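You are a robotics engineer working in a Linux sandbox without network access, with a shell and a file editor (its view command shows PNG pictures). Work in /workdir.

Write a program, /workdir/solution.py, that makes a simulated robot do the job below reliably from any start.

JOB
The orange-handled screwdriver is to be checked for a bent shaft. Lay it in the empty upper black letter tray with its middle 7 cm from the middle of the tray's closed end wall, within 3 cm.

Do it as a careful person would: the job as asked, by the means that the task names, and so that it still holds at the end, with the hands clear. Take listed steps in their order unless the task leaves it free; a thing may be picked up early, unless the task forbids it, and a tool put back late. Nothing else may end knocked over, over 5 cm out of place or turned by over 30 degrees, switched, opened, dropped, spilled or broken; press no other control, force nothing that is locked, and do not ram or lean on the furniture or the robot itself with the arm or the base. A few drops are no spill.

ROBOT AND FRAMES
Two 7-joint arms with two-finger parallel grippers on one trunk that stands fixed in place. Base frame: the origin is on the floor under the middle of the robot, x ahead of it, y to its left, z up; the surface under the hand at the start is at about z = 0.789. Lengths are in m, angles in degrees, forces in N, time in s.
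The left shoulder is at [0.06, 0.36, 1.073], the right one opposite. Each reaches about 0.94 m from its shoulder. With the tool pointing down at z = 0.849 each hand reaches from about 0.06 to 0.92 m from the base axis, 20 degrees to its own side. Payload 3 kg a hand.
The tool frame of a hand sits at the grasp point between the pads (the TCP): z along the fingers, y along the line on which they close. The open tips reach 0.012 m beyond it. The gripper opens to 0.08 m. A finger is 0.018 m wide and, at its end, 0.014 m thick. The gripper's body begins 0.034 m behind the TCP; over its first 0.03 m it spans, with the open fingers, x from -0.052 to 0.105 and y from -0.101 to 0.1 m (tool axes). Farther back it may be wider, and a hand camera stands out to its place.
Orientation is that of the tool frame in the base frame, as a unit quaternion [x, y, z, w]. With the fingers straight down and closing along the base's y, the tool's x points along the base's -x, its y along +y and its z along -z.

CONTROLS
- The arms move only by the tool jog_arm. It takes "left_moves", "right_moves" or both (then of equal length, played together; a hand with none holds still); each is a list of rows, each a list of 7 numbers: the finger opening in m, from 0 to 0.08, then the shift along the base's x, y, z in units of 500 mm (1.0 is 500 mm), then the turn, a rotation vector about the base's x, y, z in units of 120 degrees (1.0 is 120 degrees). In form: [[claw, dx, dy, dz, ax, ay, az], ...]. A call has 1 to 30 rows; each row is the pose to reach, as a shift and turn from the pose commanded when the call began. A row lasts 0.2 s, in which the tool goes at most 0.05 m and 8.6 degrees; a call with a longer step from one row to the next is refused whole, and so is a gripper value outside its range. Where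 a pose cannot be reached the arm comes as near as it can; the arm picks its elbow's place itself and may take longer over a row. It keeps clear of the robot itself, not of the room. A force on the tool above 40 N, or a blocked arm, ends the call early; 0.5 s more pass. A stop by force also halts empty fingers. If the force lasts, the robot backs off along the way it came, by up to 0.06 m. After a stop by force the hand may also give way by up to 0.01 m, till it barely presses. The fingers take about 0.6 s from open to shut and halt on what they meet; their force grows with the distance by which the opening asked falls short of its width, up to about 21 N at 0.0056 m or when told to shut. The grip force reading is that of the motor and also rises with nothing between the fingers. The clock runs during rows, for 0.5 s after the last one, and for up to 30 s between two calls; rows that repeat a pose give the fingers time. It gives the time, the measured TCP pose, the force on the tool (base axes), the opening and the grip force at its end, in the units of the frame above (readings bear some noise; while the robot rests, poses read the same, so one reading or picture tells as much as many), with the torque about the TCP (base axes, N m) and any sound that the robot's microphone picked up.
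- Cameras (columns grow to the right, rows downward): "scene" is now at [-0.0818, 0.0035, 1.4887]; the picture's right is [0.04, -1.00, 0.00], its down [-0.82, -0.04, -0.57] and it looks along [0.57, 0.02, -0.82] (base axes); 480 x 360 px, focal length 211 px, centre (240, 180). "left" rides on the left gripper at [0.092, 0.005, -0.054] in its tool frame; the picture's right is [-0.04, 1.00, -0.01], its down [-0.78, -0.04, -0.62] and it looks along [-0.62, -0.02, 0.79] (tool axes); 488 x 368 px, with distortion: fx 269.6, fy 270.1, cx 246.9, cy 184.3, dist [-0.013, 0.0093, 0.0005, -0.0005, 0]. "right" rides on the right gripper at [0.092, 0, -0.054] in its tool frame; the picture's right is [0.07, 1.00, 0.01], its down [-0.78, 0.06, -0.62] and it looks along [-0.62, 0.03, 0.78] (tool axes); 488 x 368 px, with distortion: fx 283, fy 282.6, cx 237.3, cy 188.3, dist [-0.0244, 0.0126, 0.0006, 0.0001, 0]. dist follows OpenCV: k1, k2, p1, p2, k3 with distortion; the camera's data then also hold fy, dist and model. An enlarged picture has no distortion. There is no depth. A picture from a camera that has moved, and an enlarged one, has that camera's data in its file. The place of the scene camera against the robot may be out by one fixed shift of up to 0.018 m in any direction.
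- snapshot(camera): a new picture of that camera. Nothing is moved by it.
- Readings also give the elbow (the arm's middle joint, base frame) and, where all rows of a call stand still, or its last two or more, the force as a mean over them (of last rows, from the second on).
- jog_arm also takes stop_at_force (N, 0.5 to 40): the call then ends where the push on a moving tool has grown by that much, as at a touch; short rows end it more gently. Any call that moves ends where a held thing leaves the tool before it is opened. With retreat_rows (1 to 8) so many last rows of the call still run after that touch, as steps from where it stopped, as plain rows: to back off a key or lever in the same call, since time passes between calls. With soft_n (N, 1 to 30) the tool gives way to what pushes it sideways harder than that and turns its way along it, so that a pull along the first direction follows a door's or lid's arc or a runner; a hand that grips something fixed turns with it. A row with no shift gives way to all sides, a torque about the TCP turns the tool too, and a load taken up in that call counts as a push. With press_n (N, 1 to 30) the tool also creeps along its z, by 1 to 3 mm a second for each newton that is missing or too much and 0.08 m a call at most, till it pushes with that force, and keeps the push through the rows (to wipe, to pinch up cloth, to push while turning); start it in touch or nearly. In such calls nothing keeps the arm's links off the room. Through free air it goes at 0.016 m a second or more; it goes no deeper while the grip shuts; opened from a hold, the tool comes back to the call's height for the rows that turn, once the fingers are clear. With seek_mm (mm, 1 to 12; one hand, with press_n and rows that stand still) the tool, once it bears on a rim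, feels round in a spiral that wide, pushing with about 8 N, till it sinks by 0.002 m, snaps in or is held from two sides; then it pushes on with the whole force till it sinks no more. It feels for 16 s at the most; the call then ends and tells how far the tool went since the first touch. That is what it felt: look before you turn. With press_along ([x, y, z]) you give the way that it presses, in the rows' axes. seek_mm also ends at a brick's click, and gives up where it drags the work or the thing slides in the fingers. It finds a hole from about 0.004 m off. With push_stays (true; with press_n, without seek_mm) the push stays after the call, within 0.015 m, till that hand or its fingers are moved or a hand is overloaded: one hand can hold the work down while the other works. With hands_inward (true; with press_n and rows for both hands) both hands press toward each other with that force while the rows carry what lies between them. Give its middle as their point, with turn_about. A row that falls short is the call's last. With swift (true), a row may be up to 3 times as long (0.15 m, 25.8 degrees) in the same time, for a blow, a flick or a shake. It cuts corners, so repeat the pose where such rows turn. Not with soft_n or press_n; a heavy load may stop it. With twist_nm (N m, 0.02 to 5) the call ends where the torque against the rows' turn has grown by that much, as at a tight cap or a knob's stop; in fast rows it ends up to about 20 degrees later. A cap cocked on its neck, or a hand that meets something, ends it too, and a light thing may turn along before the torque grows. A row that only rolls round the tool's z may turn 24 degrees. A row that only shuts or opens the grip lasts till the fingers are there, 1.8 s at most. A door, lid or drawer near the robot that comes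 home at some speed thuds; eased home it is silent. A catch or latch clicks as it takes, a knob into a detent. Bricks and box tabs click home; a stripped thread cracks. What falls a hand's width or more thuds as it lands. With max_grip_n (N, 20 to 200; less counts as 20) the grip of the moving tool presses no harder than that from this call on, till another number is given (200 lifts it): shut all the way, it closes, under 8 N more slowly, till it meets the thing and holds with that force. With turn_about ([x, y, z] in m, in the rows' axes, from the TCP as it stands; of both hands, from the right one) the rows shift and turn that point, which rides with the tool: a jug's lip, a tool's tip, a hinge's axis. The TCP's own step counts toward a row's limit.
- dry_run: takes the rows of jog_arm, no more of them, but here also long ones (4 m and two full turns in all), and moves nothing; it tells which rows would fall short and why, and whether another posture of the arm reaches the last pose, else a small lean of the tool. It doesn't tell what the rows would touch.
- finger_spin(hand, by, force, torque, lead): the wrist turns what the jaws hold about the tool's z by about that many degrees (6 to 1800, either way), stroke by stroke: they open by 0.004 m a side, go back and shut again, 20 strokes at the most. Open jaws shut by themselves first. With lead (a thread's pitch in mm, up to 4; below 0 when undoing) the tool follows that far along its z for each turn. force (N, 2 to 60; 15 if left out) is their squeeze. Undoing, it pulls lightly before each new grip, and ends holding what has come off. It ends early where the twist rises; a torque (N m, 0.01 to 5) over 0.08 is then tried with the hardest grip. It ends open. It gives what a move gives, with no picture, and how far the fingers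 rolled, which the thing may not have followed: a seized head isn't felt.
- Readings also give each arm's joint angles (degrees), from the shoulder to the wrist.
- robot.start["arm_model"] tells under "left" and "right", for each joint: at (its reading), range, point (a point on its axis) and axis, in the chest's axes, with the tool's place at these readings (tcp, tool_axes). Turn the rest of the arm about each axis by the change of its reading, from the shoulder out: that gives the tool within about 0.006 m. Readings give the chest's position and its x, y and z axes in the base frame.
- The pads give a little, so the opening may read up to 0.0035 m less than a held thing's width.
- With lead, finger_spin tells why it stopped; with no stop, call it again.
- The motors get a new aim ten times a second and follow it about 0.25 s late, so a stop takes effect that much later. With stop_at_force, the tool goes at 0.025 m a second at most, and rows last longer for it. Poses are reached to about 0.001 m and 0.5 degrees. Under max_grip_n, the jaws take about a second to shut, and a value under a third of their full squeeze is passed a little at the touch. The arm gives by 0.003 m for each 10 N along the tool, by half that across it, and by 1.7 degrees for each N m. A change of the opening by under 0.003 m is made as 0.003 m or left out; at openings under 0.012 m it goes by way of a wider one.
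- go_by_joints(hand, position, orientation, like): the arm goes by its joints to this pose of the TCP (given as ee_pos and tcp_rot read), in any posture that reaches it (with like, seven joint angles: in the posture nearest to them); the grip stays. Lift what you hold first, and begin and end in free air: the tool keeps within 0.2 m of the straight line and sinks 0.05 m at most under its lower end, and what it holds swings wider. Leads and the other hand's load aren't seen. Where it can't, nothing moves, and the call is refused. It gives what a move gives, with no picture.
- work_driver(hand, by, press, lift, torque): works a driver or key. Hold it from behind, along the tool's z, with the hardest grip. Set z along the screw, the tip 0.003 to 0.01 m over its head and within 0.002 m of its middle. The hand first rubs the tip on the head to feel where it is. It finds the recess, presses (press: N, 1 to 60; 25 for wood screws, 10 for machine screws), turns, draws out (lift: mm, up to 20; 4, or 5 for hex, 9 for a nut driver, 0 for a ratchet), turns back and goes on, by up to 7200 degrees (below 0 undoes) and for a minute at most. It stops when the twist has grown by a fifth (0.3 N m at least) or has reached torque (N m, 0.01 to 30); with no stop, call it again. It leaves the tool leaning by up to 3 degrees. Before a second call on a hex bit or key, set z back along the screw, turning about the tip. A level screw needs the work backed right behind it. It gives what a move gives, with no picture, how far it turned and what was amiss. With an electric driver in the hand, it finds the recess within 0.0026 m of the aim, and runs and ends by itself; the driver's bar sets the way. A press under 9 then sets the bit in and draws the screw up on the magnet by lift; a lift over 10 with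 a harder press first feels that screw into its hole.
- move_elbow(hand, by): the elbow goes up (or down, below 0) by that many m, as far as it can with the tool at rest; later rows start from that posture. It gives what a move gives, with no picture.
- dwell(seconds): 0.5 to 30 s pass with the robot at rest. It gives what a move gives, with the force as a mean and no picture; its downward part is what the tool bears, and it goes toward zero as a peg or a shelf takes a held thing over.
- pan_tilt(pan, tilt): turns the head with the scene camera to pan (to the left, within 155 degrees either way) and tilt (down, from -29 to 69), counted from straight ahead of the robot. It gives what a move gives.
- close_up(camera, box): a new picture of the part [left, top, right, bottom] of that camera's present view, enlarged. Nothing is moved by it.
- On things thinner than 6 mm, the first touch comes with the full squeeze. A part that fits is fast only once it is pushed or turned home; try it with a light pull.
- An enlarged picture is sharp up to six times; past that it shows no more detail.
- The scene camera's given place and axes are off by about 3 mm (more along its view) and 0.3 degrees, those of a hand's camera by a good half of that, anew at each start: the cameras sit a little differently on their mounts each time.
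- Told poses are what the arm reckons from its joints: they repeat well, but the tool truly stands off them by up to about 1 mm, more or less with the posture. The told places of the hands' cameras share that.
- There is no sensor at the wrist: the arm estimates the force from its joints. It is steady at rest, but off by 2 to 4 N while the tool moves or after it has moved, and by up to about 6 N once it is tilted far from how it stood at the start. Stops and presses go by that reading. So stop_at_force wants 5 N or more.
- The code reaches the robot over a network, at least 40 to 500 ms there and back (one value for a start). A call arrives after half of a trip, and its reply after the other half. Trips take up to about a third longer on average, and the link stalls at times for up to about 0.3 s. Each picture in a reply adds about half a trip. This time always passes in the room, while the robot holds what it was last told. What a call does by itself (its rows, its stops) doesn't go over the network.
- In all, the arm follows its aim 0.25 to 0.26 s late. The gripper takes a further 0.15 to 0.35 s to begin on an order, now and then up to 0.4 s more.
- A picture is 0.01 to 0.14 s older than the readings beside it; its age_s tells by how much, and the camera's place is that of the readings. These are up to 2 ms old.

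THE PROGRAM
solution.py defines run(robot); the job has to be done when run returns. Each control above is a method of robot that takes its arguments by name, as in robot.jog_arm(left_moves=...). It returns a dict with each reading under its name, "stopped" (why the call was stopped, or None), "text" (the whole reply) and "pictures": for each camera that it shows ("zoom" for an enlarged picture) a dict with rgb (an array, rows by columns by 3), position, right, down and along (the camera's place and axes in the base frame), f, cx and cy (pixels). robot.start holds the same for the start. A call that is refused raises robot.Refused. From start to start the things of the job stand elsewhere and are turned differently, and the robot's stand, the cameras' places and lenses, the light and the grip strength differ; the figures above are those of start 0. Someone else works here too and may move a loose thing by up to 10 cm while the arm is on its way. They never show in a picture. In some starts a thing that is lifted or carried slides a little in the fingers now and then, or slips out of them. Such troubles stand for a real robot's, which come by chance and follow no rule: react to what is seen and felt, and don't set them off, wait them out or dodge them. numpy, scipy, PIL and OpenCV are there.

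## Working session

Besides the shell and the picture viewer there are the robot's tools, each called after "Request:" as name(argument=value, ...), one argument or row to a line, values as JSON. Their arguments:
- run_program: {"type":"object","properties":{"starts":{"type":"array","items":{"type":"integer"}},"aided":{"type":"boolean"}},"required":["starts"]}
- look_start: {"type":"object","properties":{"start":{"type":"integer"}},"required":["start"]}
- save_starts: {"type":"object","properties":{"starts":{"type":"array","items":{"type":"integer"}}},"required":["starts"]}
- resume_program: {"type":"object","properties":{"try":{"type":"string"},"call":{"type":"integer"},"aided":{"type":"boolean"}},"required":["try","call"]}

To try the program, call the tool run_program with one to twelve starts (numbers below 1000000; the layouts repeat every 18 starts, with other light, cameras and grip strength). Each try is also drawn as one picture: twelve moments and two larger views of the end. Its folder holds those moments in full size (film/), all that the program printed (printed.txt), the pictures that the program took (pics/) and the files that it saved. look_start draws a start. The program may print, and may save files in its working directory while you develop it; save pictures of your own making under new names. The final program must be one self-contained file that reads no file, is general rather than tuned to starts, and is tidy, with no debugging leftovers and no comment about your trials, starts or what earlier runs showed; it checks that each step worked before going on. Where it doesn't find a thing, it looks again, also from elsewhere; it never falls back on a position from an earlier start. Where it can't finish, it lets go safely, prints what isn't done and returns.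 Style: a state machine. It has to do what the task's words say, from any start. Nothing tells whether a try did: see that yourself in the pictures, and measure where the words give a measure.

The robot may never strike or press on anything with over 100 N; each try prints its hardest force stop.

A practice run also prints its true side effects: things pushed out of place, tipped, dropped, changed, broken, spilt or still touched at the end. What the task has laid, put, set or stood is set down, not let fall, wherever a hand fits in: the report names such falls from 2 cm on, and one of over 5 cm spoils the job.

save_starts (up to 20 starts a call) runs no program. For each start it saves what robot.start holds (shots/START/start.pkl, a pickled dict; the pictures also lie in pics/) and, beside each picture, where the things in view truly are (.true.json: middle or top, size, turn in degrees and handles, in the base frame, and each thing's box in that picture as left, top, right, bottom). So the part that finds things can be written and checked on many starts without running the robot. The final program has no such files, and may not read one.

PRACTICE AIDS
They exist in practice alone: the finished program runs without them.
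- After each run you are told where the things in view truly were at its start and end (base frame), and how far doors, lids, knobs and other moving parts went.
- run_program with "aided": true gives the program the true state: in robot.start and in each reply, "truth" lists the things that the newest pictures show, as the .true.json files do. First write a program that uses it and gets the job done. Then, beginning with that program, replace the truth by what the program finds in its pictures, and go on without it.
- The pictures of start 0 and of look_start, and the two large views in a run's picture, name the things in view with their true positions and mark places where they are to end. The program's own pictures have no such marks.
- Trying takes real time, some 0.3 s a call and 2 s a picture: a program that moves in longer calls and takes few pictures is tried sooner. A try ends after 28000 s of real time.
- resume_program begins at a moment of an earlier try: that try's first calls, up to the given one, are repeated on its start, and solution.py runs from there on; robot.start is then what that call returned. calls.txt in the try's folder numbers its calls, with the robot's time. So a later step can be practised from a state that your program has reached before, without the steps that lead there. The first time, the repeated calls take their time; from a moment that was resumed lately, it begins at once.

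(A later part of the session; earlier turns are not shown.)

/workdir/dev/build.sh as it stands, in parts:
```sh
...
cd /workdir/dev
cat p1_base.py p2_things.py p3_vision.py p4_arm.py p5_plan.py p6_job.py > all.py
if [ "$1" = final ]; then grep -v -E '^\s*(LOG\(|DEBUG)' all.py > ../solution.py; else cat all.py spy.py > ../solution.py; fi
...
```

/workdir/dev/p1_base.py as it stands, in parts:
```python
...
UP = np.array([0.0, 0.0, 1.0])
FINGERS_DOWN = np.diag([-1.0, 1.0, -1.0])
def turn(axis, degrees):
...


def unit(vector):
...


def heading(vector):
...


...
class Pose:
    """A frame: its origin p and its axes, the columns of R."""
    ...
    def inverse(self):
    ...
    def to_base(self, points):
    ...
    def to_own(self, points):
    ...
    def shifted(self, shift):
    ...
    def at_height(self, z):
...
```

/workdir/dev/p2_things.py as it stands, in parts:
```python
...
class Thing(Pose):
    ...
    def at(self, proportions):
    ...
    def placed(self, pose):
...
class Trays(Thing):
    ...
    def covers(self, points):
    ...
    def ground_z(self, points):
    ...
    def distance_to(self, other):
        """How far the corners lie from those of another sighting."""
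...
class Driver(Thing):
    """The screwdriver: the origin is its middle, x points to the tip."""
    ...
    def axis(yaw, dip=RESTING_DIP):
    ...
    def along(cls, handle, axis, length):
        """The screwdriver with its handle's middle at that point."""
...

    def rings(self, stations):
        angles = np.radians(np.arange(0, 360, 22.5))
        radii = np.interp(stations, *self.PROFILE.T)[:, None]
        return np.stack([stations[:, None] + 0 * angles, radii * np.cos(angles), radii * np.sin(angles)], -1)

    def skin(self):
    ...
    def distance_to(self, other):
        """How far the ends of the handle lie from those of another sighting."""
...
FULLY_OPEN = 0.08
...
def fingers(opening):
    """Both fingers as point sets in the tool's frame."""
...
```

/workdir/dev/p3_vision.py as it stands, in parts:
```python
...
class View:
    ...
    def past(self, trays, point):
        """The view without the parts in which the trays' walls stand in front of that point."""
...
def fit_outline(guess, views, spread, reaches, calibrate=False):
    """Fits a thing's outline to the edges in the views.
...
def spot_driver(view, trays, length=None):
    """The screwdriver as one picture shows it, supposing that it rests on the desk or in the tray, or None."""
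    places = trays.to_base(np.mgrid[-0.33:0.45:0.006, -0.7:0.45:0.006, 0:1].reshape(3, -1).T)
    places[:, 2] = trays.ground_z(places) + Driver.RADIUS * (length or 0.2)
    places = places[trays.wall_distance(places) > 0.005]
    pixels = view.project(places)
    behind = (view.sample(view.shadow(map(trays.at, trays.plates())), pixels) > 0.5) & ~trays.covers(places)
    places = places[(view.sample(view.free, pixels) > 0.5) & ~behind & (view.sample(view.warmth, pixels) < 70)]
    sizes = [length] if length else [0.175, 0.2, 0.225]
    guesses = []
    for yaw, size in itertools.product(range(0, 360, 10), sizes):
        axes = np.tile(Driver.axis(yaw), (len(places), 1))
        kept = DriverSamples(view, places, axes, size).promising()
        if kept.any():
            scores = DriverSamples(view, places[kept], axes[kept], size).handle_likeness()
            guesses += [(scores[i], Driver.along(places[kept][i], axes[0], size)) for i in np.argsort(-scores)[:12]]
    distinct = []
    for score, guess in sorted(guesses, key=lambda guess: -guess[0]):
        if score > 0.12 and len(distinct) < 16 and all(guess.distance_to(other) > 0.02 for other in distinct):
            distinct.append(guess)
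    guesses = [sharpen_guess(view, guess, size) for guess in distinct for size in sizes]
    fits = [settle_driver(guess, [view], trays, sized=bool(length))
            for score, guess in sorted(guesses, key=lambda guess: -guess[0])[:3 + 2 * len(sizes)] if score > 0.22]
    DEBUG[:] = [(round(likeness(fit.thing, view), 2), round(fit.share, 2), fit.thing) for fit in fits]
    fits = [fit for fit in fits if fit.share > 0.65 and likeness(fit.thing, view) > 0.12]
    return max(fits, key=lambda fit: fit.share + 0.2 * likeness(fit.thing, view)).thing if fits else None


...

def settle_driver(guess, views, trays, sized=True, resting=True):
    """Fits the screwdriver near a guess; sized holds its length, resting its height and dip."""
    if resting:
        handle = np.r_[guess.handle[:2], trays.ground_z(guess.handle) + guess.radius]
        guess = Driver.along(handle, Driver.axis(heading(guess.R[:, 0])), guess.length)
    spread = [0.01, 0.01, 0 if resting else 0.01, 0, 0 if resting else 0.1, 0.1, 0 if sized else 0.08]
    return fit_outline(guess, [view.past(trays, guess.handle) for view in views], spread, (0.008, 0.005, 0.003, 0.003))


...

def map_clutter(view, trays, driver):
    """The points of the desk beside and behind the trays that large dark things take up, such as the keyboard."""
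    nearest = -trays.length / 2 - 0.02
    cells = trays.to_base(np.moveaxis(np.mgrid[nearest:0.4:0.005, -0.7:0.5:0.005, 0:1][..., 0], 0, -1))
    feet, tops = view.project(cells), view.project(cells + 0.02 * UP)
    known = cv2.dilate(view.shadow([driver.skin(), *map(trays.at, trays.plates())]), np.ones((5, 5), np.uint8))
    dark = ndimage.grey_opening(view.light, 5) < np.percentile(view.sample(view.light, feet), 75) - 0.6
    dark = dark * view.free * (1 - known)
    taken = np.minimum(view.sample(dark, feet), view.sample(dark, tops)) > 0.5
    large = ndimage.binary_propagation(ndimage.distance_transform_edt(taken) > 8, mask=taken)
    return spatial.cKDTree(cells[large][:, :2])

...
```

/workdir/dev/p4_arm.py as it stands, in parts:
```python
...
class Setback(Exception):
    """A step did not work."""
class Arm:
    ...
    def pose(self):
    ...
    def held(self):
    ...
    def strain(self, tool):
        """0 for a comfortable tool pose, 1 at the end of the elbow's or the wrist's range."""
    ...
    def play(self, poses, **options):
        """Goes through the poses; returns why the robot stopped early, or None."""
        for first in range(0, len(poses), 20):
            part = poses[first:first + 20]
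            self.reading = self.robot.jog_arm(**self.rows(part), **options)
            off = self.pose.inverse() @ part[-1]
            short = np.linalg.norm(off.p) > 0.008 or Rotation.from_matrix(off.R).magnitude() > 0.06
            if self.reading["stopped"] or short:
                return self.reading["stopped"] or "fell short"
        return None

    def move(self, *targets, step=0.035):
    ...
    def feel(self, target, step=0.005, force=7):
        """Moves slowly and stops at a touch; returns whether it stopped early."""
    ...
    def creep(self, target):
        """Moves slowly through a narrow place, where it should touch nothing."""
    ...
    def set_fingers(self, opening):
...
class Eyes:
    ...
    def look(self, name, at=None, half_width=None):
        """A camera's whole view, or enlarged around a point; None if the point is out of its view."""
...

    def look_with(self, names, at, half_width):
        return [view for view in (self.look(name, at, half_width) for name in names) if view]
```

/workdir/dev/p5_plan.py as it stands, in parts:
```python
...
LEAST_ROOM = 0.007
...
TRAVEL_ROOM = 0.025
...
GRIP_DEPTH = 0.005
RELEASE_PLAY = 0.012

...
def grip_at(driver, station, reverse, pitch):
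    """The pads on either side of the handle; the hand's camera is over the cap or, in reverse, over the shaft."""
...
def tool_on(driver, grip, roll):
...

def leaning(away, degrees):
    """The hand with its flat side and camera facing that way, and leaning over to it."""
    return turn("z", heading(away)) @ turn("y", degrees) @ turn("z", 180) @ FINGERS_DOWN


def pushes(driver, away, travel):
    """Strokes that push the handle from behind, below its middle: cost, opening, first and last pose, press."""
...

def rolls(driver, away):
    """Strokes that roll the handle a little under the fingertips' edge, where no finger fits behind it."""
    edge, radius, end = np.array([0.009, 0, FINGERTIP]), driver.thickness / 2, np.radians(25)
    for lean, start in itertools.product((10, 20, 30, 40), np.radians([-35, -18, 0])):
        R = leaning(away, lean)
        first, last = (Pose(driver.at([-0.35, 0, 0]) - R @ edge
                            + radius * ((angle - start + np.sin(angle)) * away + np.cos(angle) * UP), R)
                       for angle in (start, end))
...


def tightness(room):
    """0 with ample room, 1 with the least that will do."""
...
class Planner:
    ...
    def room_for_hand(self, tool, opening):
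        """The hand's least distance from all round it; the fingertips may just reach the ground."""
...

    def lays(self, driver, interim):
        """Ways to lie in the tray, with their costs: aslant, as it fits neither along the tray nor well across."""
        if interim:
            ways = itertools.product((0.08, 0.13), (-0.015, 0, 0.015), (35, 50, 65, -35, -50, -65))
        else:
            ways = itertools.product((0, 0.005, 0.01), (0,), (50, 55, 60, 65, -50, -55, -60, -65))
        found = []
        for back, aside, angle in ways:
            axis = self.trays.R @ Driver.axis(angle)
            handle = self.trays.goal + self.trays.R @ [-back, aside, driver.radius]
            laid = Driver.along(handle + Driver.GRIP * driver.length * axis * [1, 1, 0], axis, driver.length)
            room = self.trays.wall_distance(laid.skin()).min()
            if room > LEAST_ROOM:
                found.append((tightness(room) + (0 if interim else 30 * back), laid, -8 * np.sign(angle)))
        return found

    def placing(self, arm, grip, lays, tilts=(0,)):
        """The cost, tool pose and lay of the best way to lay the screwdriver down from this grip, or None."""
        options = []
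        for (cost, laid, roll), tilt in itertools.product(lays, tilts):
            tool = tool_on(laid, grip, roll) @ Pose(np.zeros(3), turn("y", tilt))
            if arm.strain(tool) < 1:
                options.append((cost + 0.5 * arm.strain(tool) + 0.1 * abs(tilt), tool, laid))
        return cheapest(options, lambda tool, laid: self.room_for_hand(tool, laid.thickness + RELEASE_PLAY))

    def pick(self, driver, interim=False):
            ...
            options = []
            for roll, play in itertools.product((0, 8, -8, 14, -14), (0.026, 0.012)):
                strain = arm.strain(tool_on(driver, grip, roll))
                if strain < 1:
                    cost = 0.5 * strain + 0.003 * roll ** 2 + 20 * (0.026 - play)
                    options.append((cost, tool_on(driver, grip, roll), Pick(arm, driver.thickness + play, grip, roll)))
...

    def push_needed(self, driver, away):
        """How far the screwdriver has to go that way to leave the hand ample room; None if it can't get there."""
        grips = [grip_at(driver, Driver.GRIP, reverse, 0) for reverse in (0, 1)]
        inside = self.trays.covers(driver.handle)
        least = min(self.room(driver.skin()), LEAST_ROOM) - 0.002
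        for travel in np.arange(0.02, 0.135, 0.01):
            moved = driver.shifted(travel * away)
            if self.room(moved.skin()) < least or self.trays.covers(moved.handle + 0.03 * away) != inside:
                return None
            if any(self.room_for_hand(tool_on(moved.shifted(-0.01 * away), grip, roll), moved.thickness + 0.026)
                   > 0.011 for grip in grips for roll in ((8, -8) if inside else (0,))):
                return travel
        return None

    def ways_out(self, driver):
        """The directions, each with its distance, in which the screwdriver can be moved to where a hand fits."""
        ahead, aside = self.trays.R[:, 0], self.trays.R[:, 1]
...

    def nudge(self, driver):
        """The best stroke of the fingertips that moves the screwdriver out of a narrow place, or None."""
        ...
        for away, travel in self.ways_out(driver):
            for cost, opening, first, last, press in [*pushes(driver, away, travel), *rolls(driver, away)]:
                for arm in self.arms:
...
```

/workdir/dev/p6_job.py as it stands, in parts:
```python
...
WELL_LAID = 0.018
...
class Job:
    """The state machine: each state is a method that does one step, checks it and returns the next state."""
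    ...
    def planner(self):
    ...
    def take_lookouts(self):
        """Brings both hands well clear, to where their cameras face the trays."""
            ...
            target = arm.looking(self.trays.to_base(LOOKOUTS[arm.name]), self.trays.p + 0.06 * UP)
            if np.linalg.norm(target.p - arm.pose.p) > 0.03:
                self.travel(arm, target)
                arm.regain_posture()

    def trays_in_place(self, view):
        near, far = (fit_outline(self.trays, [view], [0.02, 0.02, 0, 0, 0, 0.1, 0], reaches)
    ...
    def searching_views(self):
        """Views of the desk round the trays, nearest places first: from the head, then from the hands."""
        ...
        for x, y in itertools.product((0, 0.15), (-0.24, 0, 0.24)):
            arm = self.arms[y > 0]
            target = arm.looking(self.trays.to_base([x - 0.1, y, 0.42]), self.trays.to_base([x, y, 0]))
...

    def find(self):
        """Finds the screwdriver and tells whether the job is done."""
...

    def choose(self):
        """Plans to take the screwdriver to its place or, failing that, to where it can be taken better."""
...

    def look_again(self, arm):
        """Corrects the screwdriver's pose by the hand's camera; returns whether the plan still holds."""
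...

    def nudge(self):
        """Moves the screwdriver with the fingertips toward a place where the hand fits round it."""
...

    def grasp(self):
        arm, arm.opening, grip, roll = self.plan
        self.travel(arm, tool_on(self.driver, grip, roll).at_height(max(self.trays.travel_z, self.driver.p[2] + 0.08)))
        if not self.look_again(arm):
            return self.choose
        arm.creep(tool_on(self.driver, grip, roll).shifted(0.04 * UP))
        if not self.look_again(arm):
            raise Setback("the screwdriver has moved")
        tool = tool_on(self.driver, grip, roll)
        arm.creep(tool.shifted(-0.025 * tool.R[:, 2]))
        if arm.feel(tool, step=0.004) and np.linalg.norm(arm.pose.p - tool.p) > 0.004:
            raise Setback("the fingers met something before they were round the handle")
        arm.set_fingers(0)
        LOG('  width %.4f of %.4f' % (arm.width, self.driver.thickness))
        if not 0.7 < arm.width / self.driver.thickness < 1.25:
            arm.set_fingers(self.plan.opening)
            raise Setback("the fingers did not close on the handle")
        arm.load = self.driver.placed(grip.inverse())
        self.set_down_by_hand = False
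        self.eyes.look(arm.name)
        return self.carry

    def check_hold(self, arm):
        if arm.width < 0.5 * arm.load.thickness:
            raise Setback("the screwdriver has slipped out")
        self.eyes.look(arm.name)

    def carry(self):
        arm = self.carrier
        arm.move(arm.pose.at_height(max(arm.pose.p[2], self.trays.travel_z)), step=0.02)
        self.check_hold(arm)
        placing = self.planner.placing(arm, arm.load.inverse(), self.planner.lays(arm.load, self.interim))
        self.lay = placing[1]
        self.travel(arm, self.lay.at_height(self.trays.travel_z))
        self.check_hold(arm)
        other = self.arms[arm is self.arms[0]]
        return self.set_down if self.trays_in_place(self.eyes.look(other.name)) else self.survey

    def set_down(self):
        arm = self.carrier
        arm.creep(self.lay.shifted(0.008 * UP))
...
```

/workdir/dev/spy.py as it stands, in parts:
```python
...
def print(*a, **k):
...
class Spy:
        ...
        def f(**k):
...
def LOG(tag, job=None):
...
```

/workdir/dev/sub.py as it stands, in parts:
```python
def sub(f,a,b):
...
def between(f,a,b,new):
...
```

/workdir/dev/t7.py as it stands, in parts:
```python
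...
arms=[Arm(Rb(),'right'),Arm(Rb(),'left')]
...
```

View /workdir/dev/a.png

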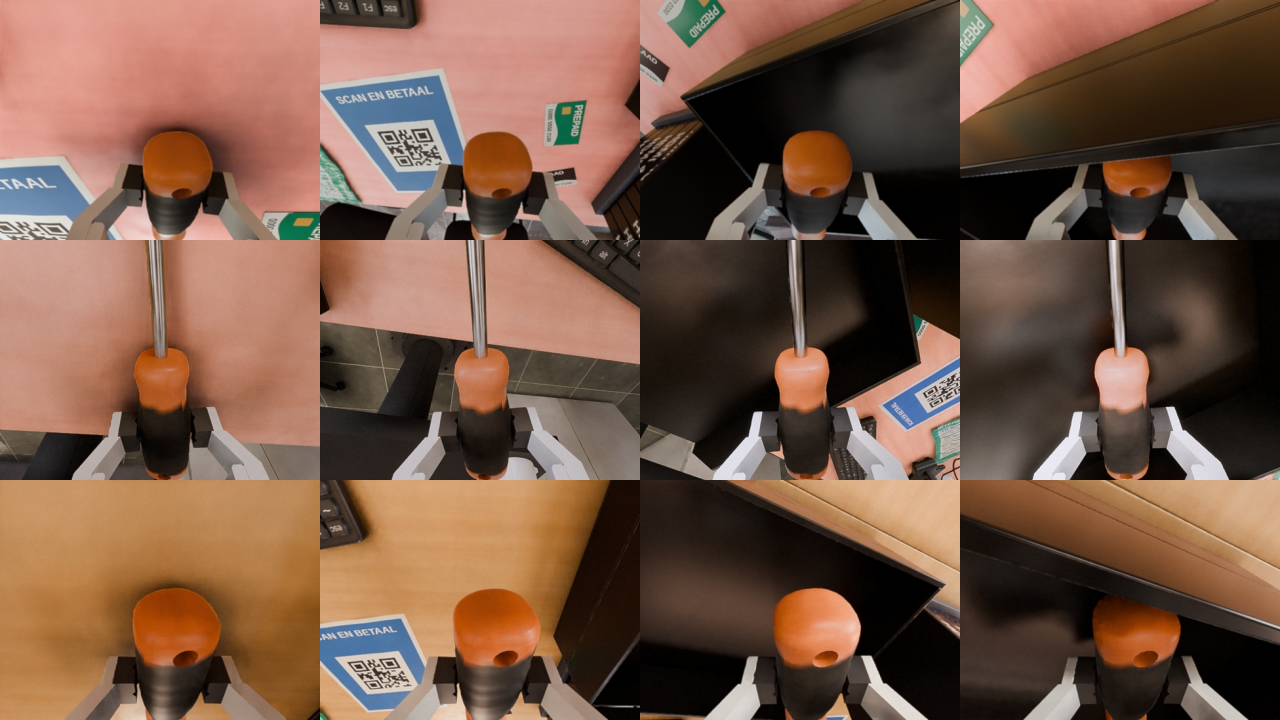

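```bash
cd /workdir/dev && python3 - <<'EOF'
from sub import *
sub('p2_things.py','''    def rings(self''','''    def resting(self, trays):
        """The screwdriver as it would lie flat at its place."""
        handle = np.r_[self.handle[:2], trays.ground_z(self.handle) + self.radius]
        return self.along(handle, self.axis(heading(self.R[:, 0])), self.length)

    def lies_flat(self, trays):
        ends = [[-0.5, 0, 0], [0.5, 0, 0]]
        return (self.at(ends) - self.resting(trays).at(ends))[:, 2].max() < 0.015

    def rings(self''')
between('p3_vision.py','def settle_driver','def map_clutter','''def settle_driver(guess, views, trays, resize=False, tilt=False):
    """Fits the screwdriver's place and heading near a guess; also its length with resize, height and dip with tilt."""
    spread = [0.01, 0.01, 0.01 * tilt, 0, 0.1 * tilt, 0.1, 0.08 * resize]
    return fit_outline(guess, [view.past(trays, guess.handle) for view in views], spread, (0.008, 0.005, 0.003, 0.003))


def measure_driver(spotted, views, trays, resize):
    """Tells by all views whether the screwdriver spotted in the first lies flat; if so the last, closest, places it."""
    flat = settle_driver(spotted, views, trays)
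    if flat.share < 0.85:
        ray = unit(spotted.handle - views[0].camera.p)
        guesses = [Driver.along(spotted.handle - nearer * ray, unit(spotted.R[:, 0] + slant * ray), spotted.length)
                   for nearer in (0, 0.02, 0.04, 0.06, 0.08) for slant in (-0.5, -0.25, 0, 0.25)]
        propped = max((settle_driver(guess, views, trays, tilt=True) for guess in guesses), key=lambda fit: fit.share)
        if propped.share > flat.share + 0.1 and not propped.thing.lies_flat(trays):
            return propped
    return settle_driver(flat.thing.resting(trays), views[-1:], trays, resize)


def measure_slide(held, view):
    """The held screwdriver, slid along its axis to where the hand's camera shows it."""
    fits = [fit_outline(held.shifted(slide * held.R[:, 0]), [view], [0.005, 0.002, 0, 0, 0, 0, 0], (0.005, 0.003))
            for slide in (0, -0.008, 0.008, -0.016, 0.016, -0.024, 0.024)]
    best = max(fits, key=lambda fit: fit.share)
    LOG('  slide %s' % [(round(held.to_own(f.thing.p)[0] * 1000), int(100 * f.share)) for f in fits])
    return best.thing if best.share > max(0.7, fits[0].share + 0.15) else held


''')
sub('p3_vision.py','settle_driver(guess, [view], trays, sized=bool(length))','settle_driver(guess.resting(trays), [view], trays, resize=not length)')
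between('p5_plan.py','    def lays(self','    def placing','''    def lays(self, driver, interim):
        """Ways to lay the screwdriver down: cost, pose and the hand's roll.

        At the goal it lies aslant, as it fits neither along the tray nor well across. Interim places, in the
        tray's open half or on the desk beside it, serve for taking a better grip.
        """
        trays, floor = self.trays, self.trays.goal
        beside = np.sign(trays.to_own(driver.p)[1]) * (trays.HALF_WIDTH * trays.length + 0.13)
        if interim:
            ways = [(0, floor + trays.R @ [-back, aside, 0], side * angle, -8 * side) for back, aside, angle, side
                    in itertools.product((0.08, 0.13), (-0.015, 0, 0.015), (35, 50, 65), (1, -1))]
            ways += [(0.5 + ahead, trays.to_base([ahead, beside, 0]), angle, 0)
                     for ahead in (0, 0.06, 0.12) for angle in (0, 20, -20) if not trays.covers(driver.p)]
        else:
            ways = [(30 * back, floor - back * trays.R[:, 0], side * angle, -8 * side)
                    for back, angle, side in itertools.product((0, 0.005, 0.01), (50, 55, 60, 65), (1, -1))]
        lays = []
        for cost, middle, angle, roll in ways:
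            laid = Driver(middle, trays.R @ turn("z", angle), driver.length).resting(trays)
            room = self.room(laid.skin())
            if room > LEAST_ROOM and (not interim or laid.distance_to(driver) > 0.04):
                lays.append((cost + tightness(room), laid, roll))
        return lays

''')
between('p5_plan.py','    def push_needed','    def ways_out','''    def push_needed(self, driver, away):
        """How far the screwdriver has to go that way to leave the hand room; None if it can't get there."""
        grips = [grip_at(driver, Driver.GRIP, reverse, 0) for reverse in (0, 1)]
        inside = self.trays.covers(driver.handle)
        rolls, play, room = ((8, -8), RELEASE_PLAY, LEAST_ROOM) if inside else ((0,), GRASP_PLAY, 0.011)
        least = min(self.room(driver.skin()), LEAST_ROOM) - 0.002
        for travel in np.arange(0.02, 0.135, 0.01):
            moved = driver.shifted(travel * away)
            if self.room(moved.skin()) < least or self.trays.covers(moved.handle + 0.03 * away) != inside:
                return None
            tools = [tool_on(moved.shifted(-0.01 * away), grip, roll) for grip in grips for roll in rolls]
            if any(self.room_for_hand(tool, driver.thickness + play) > room for tool in tools):
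                return travel
        return None

''')
sub('p5_plan.py','RELEASE_PLAY = 0.012','GRASP_PLAY = 0.026\nRELEASE_PLAY = 0.012')
sub('p5_plan.py','(0.026, 0.012))','(GRASP_PLAY, RELEASE_PLAY))')
sub('p5_plan.py','(0.026 - play)','(GRASP_PLAY - play)')
between('p5_plan.py','def leaning(','def rolls(','''def leaning(away, lean, slant=0):
    """The hand with its flat side and camera facing that way, leaning over to it and slanted across it."""
    return turn("z", heading(away)) @ turn("x", slant) @ turn("y", lean) @ turn("z", 180) @ FINGERS_DOWN


def pushing_strokes(driver, away, travel):
    """Strokes that push the handle from behind, below its middle: cost, opening, first and last pose, press."""
    surface = spatial.cKDTree(driver.skin())
    level = driver.handle[2] - 0.45 * driver.radius
    # Cost, opening, station, offset, slant: both fingers as a fence, close together, one alone, slanted for reach.
    pushers = [(0, 0.3 * driver.length, -0.22, 0, 0), (0.2, 0.02, -0.22, 0, 0), (0.4, 0.02, -0.33, 0, 0),
               (0.5, FULLY_OPEN, -0.27, 0.047, 0), (0.5, FULLY_OPEN, -0.27, -0.047, 0),
               (0.8, 0.013, -0.33, 0, 18), (0.8, 0.013, -0.33, 0, -18)]
    for pusher, lean, gap in itertools.product(pushers, (0, 10, 18, 25, 30), (0.009, 0.005)):
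        cost, opening, station, offset, slant = pusher
        tips = np.vstack(fingers(opening))
        first, last = (Pose(driver.at([station, 0, 0]) - offset * R[:, 1], R).at_height(level - min(tips @ R[2]))
                       for R in (leaning(away, lean, slant), leaning(away, 0, slant)))
        behind = 0.06
        for _ in range(12):
            behind -= surface.query(first.to_base(tips) - behind * away)[0].min() - gap
        if behind > 0:
            yield (cost + 0.02 * lean + 120 * (0.009 - gap), opening, first.shifted(-behind * away),
                   last.shifted((travel - driver.thickness / 2 - 0.009) * away), 0)


''')
sub('p5_plan.py','def rolls(','def rolling_strokes(')
sub('p5_plan.py','''            for cost, opening, first, last, press in [*pushes(driver, away, travel), *rolls(driver, away)]:''','''            strokes = [*pushing_strokes(driver, away, travel), *rolling_strokes(driver, away)]
            for cost, opening, first, last, press in strokes:''')

between('p6_job.py','    def find(self):','    def choose(self):','''    def look_from_above(self, driver):
        """Brings the nearer hand over the screwdriver, as far as it has room and reach, and takes its view."""
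        arm = self.arms[int(self.trays.to_own(driver.p)[1] > self.trays.length / 2)]
        for back in np.arange(0.06, 0.3, 0.02):
            tool = Pose(driver.p + self.trays.R @ [-back, 0, 0.2], self.trays.R @ FINGERS_DOWN)
            if arm.strain(tool) < 0.5 and self.planner.room_for_hand(tool, FULLY_OPEN) > TRAVEL_ROOM:
                break
        self.travel(arm, tool)
        return self.eyes.look(arm.name)

    def find(self):
        """Finds and measures the screwdriver, and tells whether the job is done."""
        self.take_lookouts()
        overview = self.eyes.look("scene", self.trays.to_base([0.03, -0.12, 0]), 0.5)
        if not self.trays_in_place(overview):
            return self.survey
        length = self.driver and self.driver.length
        for view in filter(None, self.searching_views()):
            spotted = spot_driver(view, self.trays, length)
            if not spotted:
                continue
            fit = measure_driver(spotted, [view, self.look_from_above(spotted)], self.trays, resize=not length)
            LOG('  driver share %.2f L %.3f -> %.3f' % (fit.share, spotted.length, fit.thing.length))
            if fit.share > 0.65:
                self.driver = fit.thing
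                self.clutter = map_clutter(overview, self.trays, self.driver)
                laid = self.set_down_by_hand and self.driver.lies_flat(self.trays) and self.miss < WELL_LAID
                return self.finish if laid else self.choose
            self.take_lookouts()
        self.trouble = "the screwdriver was not found"
        return self.give_up

''')
between('p6_job.py','    def look_again','    def nudge(self):','')
s=open('p6_job.py').read()
s=s[:s.index('    def grasp(self):')]+'''    def grasp(self):
        """Comes down on the handle, makes sure from close by that it is still there, and shuts the fingers on it."""
        arm, arm.opening, grip, roll = self.plan
        above = tool_on(self.driver, grip, roll).shifted(0.045 * UP)
        self.travel(arm, above.at_height(max(above.p[2], self.trays.travel_z)))
        arm.creep(above)
        seen, share, _ = settle_driver(self.driver, [self.eyes.look(arm.name)], self.trays)
        LOG('  again %.2f d %.4f' % (share, seen.distance_to(self.driver)))
        if share < 0.6 or seen.distance_to(self.driver) > 0.007:
            raise Setback("the screwdriver is no longer where it was")
        tool = tool_on(seen, grip, roll)
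        arm.creep(tool.shifted(-0.028 * tool.R[:, 2]))
        if arm.feel(tool, step=0.004) and np.linalg.norm(arm.pose.p - tool.p) > 0.004:
            raise Setback("the fingers met something before they were round the handle")
        arm.set_fingers(0)
        LOG('  width %.4f of %.4f' % (arm.width, self.driver.thickness))
        if not 0.7 < arm.width / seen.thickness < 1.25:
            arm.set_fingers(self.plan.opening)
            raise Setback("the fingers did not shut on the handle")
        arm.load = seen.placed(grip.inverse())
        self.set_down_by_hand = False
        LOG('  gripped', self.eyes.look(arm.name) and None)
        return self.carry

    def plan_lay(self, arm):
        """Chooses where the hand goes to lay down what it holds; returns whether there is such a place."""
        for self.interim in (self.interim, True):
            lays = self.planner.lays(arm.held, self.interim)
            placing = self.planner.placing(arm, arm.load.inverse(), lays)
            if placing:
                self.lay = placing[1]
                return True
        self.trouble = "the hand has no room to lay the screwdriver down"
        return False

    def carry(self):
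        """Lifts the screwdriver and brings it over its place; allows for a slide in the fingers or moved trays."""
        arm, high = self.carrier, self.trays.travel_z
        arm.move(arm.pose.at_height(max(arm.pose.p[2], high)), step=0.02)
        if not self.plan_lay(arm):
            return self.give_up
        self.travel(arm, self.lay.at_height(high))
        seen = measure_slide(arm.held, self.eyes.look(arm.name))
        if seen.distance_to(arm.held) > 0.005:
            arm.load = seen.placed(arm.pose.inverse() @ seen)
            return self.carry
        other = next(other for other in self.arms if other is not arm)
        return self.set_down if self.trays_in_place(self.eyes.look(other.name)) else self.survey

    def set_down(self):
        """Lowers the screwdriver till it is felt to bear, and lets go."""
        arm = self.carrier
        if not arm.feel(self.lay.shifted(0.008 * UP)) and not arm.feel(self.lay.shifted(-0.008 * UP), 0.001, 6):
            raise Setback("the screwdriver met no ground")
        LOG('  dz %.4f' % (arm.pose.p[2] - self.lay.p[2]))
        if arm.pose.p[2] - self.lay.p[2] > (0.03 if self.interim else 0.015):
            self.interim = True
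            raise Setback("the screwdriver met something above its place")
        self.let_go(arm)
        self.set_down_by_hand = True
        return self.find

    def let_go(self, arm):
        self.driver, arm.load = arm.held, None
        arm.set_fingers(self.driver.thickness + RELEASE_PLAY)
        arm.move(arm.pose.shifted(-0.03 * arm.pose.R[:, 2]), step=0.01)

    def recover(self):
        """Goes on from what is known after a step that did not work."""
        if not self.desk_felt:
            return self.survey
        return self.carry if self.carrier else self.find

    def finish(self):
        self.take_lookouts()
        print(f"Done: the screwdriver lies in the upper tray, {100 * self.miss:.1f} cm from the place asked for.")

    def give_up(self):
        """Puts back what is held, brings the hands clear and says what is not done."""
        arm = self.carrier
        if arm:
            back = tool_on(self.driver, arm.load.inverse(), self.plan.roll)
            with contextlib.suppress(Setback):
                self.travel(arm, back.at_height(self.trays.travel_z))
            with contextlib.suppress(Setback):
                if arm.load and arm.feel(arm.pose.at_height(self.trays.desk_z), step=0.003):
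                    self.let_go(arm)
        if self.trays:
            with contextlib.suppress(Setback):
                self.take_lookouts()
        print(f"Not done: the screwdriver is not laid at its place in the upper tray, as {self.trouble}.")


def run(robot):
    Job(robot).run()
'''
s=s.replace('''            if np.linalg.norm(target.p - arm.pose.p) > 0.03:
''','''            if np.linalg.norm(target.p - arm.pose.p) > 0.03:
                if arm.pose.p[2] < self.trays.travel_z - 0.01:
                    arm.move(arm.pose.at_height(self.trays.travel_z))
                arm.opening = 0 if arm.load else FULLY_OPEN
''')
s=s.replace('self.arms[y > 0]','self.arms[int(y > 0)]')
open('p6_job.py','w').write(s)
sub('p5_plan.py','def placing(self, arm, grip, lays, tilts=(0,)):','def placing(self, arm, grip, lays):')
sub('p5_plan.py','''        for (cost, laid, roll), tilt in itertools.product(lays, tilts):
            tool = tool_on(laid, grip, roll) @ Pose(np.zeros(3), turn("y", tilt))
''','''        for cost, laid, roll in lays:
            tool = tool_on(laid, grip, roll)
''')
sub('p5_plan.py',' + 0.1 * abs(tilt), tool',', tool')
sub('p4_arm.py','''            off = self.pose.inverse() @ part[-1]
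''','''            if self.load and (self.width < self.load.thickness / 2 or "left the tool" in str(self.reading["stopped"])):
                self.load = None
                raise Setback("the screwdriver slipped out of the fingers")
            off = self.pose.inverse() @ part[-1]
''')
sub('p4_arm.py','''            if self.reading["stopped"] or short:
''','''            if self.reading["stopped"] or short:
                LOG('  short %s %s' % (off.p.round(3), self.reading["text"][:300])) if not self.reading["stopped"] else 0
''')
s=open('p4_arm.py').read(); open('p4_arm.py','w').write(s[:s.index('\n    def look_with')])
EOF
./build.sh; export OMP_NUM_THREADS=1; time python3 t9.py 300
cat > log.sh <<'EOF'
#!/bin/bash
for d in $(ls -d /workdir/runs/$1_*); do echo "== ${d##*/}"; grep -E '^choose|^nudge|^grasp.*interim 1|^[a-z_]*: |posture|dz|short|Trace|Error|Not done|^survey t=[1-9]' $d/log.txt | cut -c1-${2:-130}; done
EOF
chmod +x log.sh
```

```text
1324 ../solution.py
233 17 out [ 0.217 -0.192] yaw 16 wall 0.064 kb 0.215 base [ 0.87 -0.02] ways 2
275 5 in [0.121 0.061] yaw -84 wall 0.028 kb 0.432 base [0.73 0.18] ways 2
Counter({(False, 'pick'): 164, (False, 'nudge'): 46, (True, 'pick'): 46, (False, 'roll'): 26, (True, 'roll'): 8, (True, 'nudge'): 5, (False, 'interim'): 3, (False, 'NONE'): 1, (True, 'NONE'): 1}) 2.3874569880000003
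real	2m35.572s
user	4m58.663s
sys	0m0.163s
```

Request:
run_program(
  starts=[16,33,34],
  aided=true,
)

```text
start 16: the program ran to its end; ended at 120 s after 65 calls; force stops 0; side effects: none; picture: runs/011_start16/film.png
truly, at the start (base frame, m): cross screwdriver middle [0.869, -0.104, 0.815], turned 6.0 degrees; upper letter tray inside top [0.65, 0.179, 0.865], turned 6.0 degrees; upper letter tray middle [0.65, 0.179, 0.893], turned 6.0 degrees; keyboard middle [0.703, -0.443, 0.813], turned -86.0 degrees; lower letter tray middle [0.65, 0.179, 0.83], turned 6.0 degrees; order form middle [0.65, 0.179, 0.803], its own corners [[0.815, 0.086, 0.802], [0.792, 0.304, 0.803], [0.485, 0.272, 0.803], [0.507, 0.055, 0.802]], 100% lying open; HDMI cable box middle [0.907, 0.223, 0.934], turned 94.0 degrees; HDMI cable box middle [0.937, 0.225, 0.934], turned 94.0 degrees; HDMI cable box middle [0.967, 0.228, 0.934], turned 94.0 degrees; cable display middle [0.977, 0.226, 0.955], turned 94.0 degrees; prepaid card middle [0.878, 0.007, 0.8], turned 16.0 degrees; payment leaflet middle [0.986, -0.246, 0.799], its own corners [[1.165, -0.309, 0.799], [1.105, -0.099, 0.799], [0.808, -0.184, 0.8], [0.867, -0.394, 0.8]], 100% lying open; HDMI cable box middle [0.997, 0.23, 0.934], turned 94.0 degrees
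truly, at the end (base frame, m): cross screwdriver middle [0.749, 0.189, 0.88], turned 68.0 degrees; upper letter tray inside top [0.65, 0.179, 0.865], turned 6.0 degrees; upper letter tray middle [0.65, 0.179, 0.893], turned 6.0 degrees

start 33: the program ran to its end; ended at 137 s after 71 calls; force stops 0; side effects: none; picture: runs/011_start33/film.png
truly, at the start (base frame, m): cross screwdriver middle [0.691, -0.143, 0.749], turned 0.0 degrees; upper letter tray inside top [0.639, 0.047, 0.796], turned -6.0 degrees; upper letter tray middle [0.639, 0.047, 0.822], turned -6.0 degrees; order form middle [0.639, 0.047, 0.738], its own corners [[0.772, -0.07, 0.737], [0.794, 0.133, 0.738], [0.507, 0.164, 0.738], [0.485, -0.039, 0.737]], 100% lying open; lower letter tray middle [0.639, 0.047, 0.763], turned -6.0 degrees; keyboard middle [0.591, -0.52, 0.747], turned -93.0 degrees; payment leaflet middle [0.863, -0.408, 0.735], its own corners [[1.014, -0.5, 0.735], [1.001, -0.297, 0.735], [0.713, -0.316, 0.735], [0.726, -0.519, 0.735]], 100% lying open; HDMI cable box middle [0.912, 0.036, 0.861], turned 67.0 degrees; prepaid card middle [0.836, -0.117, 0.735], turned -136.0 degrees; top-up card middle [0.893, -0.193, 0.735], turned 111.0 degrees; HDMI cable box middle [0.938, 0.025, 0.861], turned 67.0 degrees
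truly, at the end (base frame, m): cross screwdriver middle [0.714, 0.04, 0.811], turned 51.0 degrees; upper letter tray inside top [0.639, 0.047, 0.796], turned -6.0 degrees; upper letter tray middle [0.639, 0.047, 0.822], turned -6.0 degrees

start 34: the program ran to its end; ended at 131 s after 71 calls; force stops 0; side effects: none; picture: runs/011_start34/film.png
truly, at the start (base frame, m): cross screwdriver middle [0.869, -0.104, 0.815], turned 6.0 degrees; upper letter tray inside top [0.65, 0.179, 0.865], turned 6.0 degrees; upper letter tray middle [0.65, 0.179, 0.893], turned 6.0 degrees; lower letter tray middle [0.65, 0.179, 0.83], turned 6.0 degrees; order form middle [0.65, 0.179, 0.803], its own corners [[0.815, 0.086, 0.802], [0.792, 0.304, 0.803], [0.485, 0.272, 0.803], [0.507, 0.055, 0.802]], 100% lying open; keyboard middle [0.703, -0.443, 0.813], turned -86.0 degrees; HDMI cable box middle [0.907, 0.223, 0.934], turned 94.0 degrees; HDMI cable box middle [0.937, 0.225, 0.934], turned 94.0 degrees
truly, at the end (base frame, m): cross screwdriver middle [0.747, 0.189, 0.88], turned 69.0 degrees; upper letter tray inside top [0.65, 0.179, 0.865], turned 6.0 degrees; upper letter tray middle [0.65, 0.179, 0.893], turned 6.0 degrees
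```

```bash
cd /workdir; ls; ls dev; cat dev/build.sh; cat dev/log.sh; wc -l dev/p*.py; dev/log.sh 011 220
```

```text
__pycache__
dev
pics
runs
shots
solution.py
start0
a.png
all.py
b.png
build.sh
lay.py
lay2.py
log.sh
m0.png
m1.png
m2.png
meas.py
p1_base.py
p2_things.py
p2_things0.py
p3_vision.py
p4_arm.py
p5_plan.py
p6_job.py
plan0.py
proto.py
quiet.py
show.py
slide.py
spy.py
sub.py
t1.py
t2.py
t3.py
t4.py
t5.py
t6.py
t7.py
t8.py
t9.py
tv.py
xlib.py
#!/bin/bash
cd /workdir/dev
cat p1_base.py p2_things.py p3_vision.py p4_arm.py p5_plan.py p6_job.py > all.py
if [ "$1" = final ]; then grep -v -E '^\s*(LOG\(|DEBUG)' all.py > ../solution.py; else cat all.py spy.py > ../solution.py; fi
python3 -m py_compile ../solution.py; wc -l ../solution.py
#!/bin/bash
for d in $(ls -d /workdir/runs/$1_*); do echo "== ${d##*/}"; grep -E '^choose|^nudge|^grasp.*interim 1|^[a-z_]*: |posture|dz|short|Trace|Error|Not done|^survey t=[1-9]' $d/log.txt | cut -c1-${2:-130}; done
   75 dev/p1_base.py
  194 dev/p2_things.py
   53 dev/p2_things0.py
  346 dev/p3_vision.py
  158 dev/p4_arm.py
  219 dev/p5_plan.py
  280 dev/p6_job.py
   36 dev/plan0.py
   97 dev/proto.py
 1458 total
== 011_start16
  short [-0.001 -0.001 -0.023] clock: 29.9
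left_ee_pos: [0.543, 0.4207, 1.1283]
left_tcp_rot: [0.465, 0.88, -0.039, 0.092]
left_force: [1.0, 0.0, -0.1]
left_ft_torque: [-0.02, 0.16, -0.02]
left_grip_width: 0.0801
left_grip_force: 0.1
left_elbow: [0.048, 0.395, 1.397
find: the right arm did not arrive: fell short
choose t=44 p=7 drverr [-2.7  1.8 -3.8] -0.0 L1 dip 3 at [ 0.134 -0.302  0.016] yaw 6
carry: the screwdriver slipped out of the fingers
choose t=70 p=12 drverr [-3.3  1.4 -3.7] -0.1 L1 dip 3 at [ 0.133 -0.3    0.016] yaw 5
  dz 0.0010
== 011_start33
choose t=37 p=7 drverr [-2.4  0.8 -2.3] -0.0 L-1 dip 3 at [ 0.019 -0.188  0.015] yaw -0
nudge t=37 p=7 right press 0 op 0.060 lean 25 go [-0.007 -0.067 -0.003]
  touch dz -0.0001
choose t=66 p=10 drverr [-2.5  0.9 -2.3] -0.6 L-1 dip 3 at [ 0.093 -0.255  0.015] yaw 0
carry: the screwdriver slipped out of the fingers
choose t=90 p=15 drverr [-2.1 -2.2 -3.3] -2.7 L-1 dip 3 at [ 0.087 -0.244  0.015] yaw 0
  dz 0.0003
== 011_start34
  short [-0.    -0.001 -0.035] clock: 30.5
left_ee_pos: [0.5324, 0.4306, 1.1409]
left_tcp_rot: [0.453, 0.875, -0.032, 0.168]
left_force: [-2.9, -1.0, 0.2]
left_ft_torque: [0.07, -0.23, 0.06]
left_grip_width: 0.0799
left_grip_force: 0.0
left_elbow: [0.011, 0.413, 1.3
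find: the right arm did not arrive: fell short
  short [-0.002 -0.    -0.023] clock: 31.6
left_ee_pos: [0.5323, 0.4307, 1.141]
left_tcp_rot: [0.452, 0.875, -0.032, 0.168]
left_force: [-2.8, -1.2, 0.1]
left_ft_torque: [0.1, -0.23, 0.06]
left_grip_width: 0.0799
left_grip_force: 0.0
left_elbow: [0.01, 0.4131, 1.391
find: the right arm did not arrive: fell short
  short [-0.    -0.002 -0.012] clock: 32.5
left_ee_pos: [0.5323, 0.4306, 1.141]
left_tcp_rot: [0.453, 0.875, -0.032, 0.168]
left_force: [-2.4, -1.5, 0.1]
left_ft_torque: [0.13, -0.21, 0.07]
left_grip_width: 0.0799
left_grip_force: 0.1
left_elbow: [0.0108, 0.4131, 1.
find: the right arm did not arrive: fell short
choose t=46 p=7 drverr [-1.4  0.9 -3.5] -0.2 L-0 dip 3 at [ 0.136 -0.304  0.016] yaw 6
carry: the screwdriver slipped out of the fingers
choose t=76 p=12 drverr [-1.4  0.  -3.6] -0.3 L-0 dip 3 at [ 0.051 -0.268  0.016] yaw 8
  dz 0.0011
```

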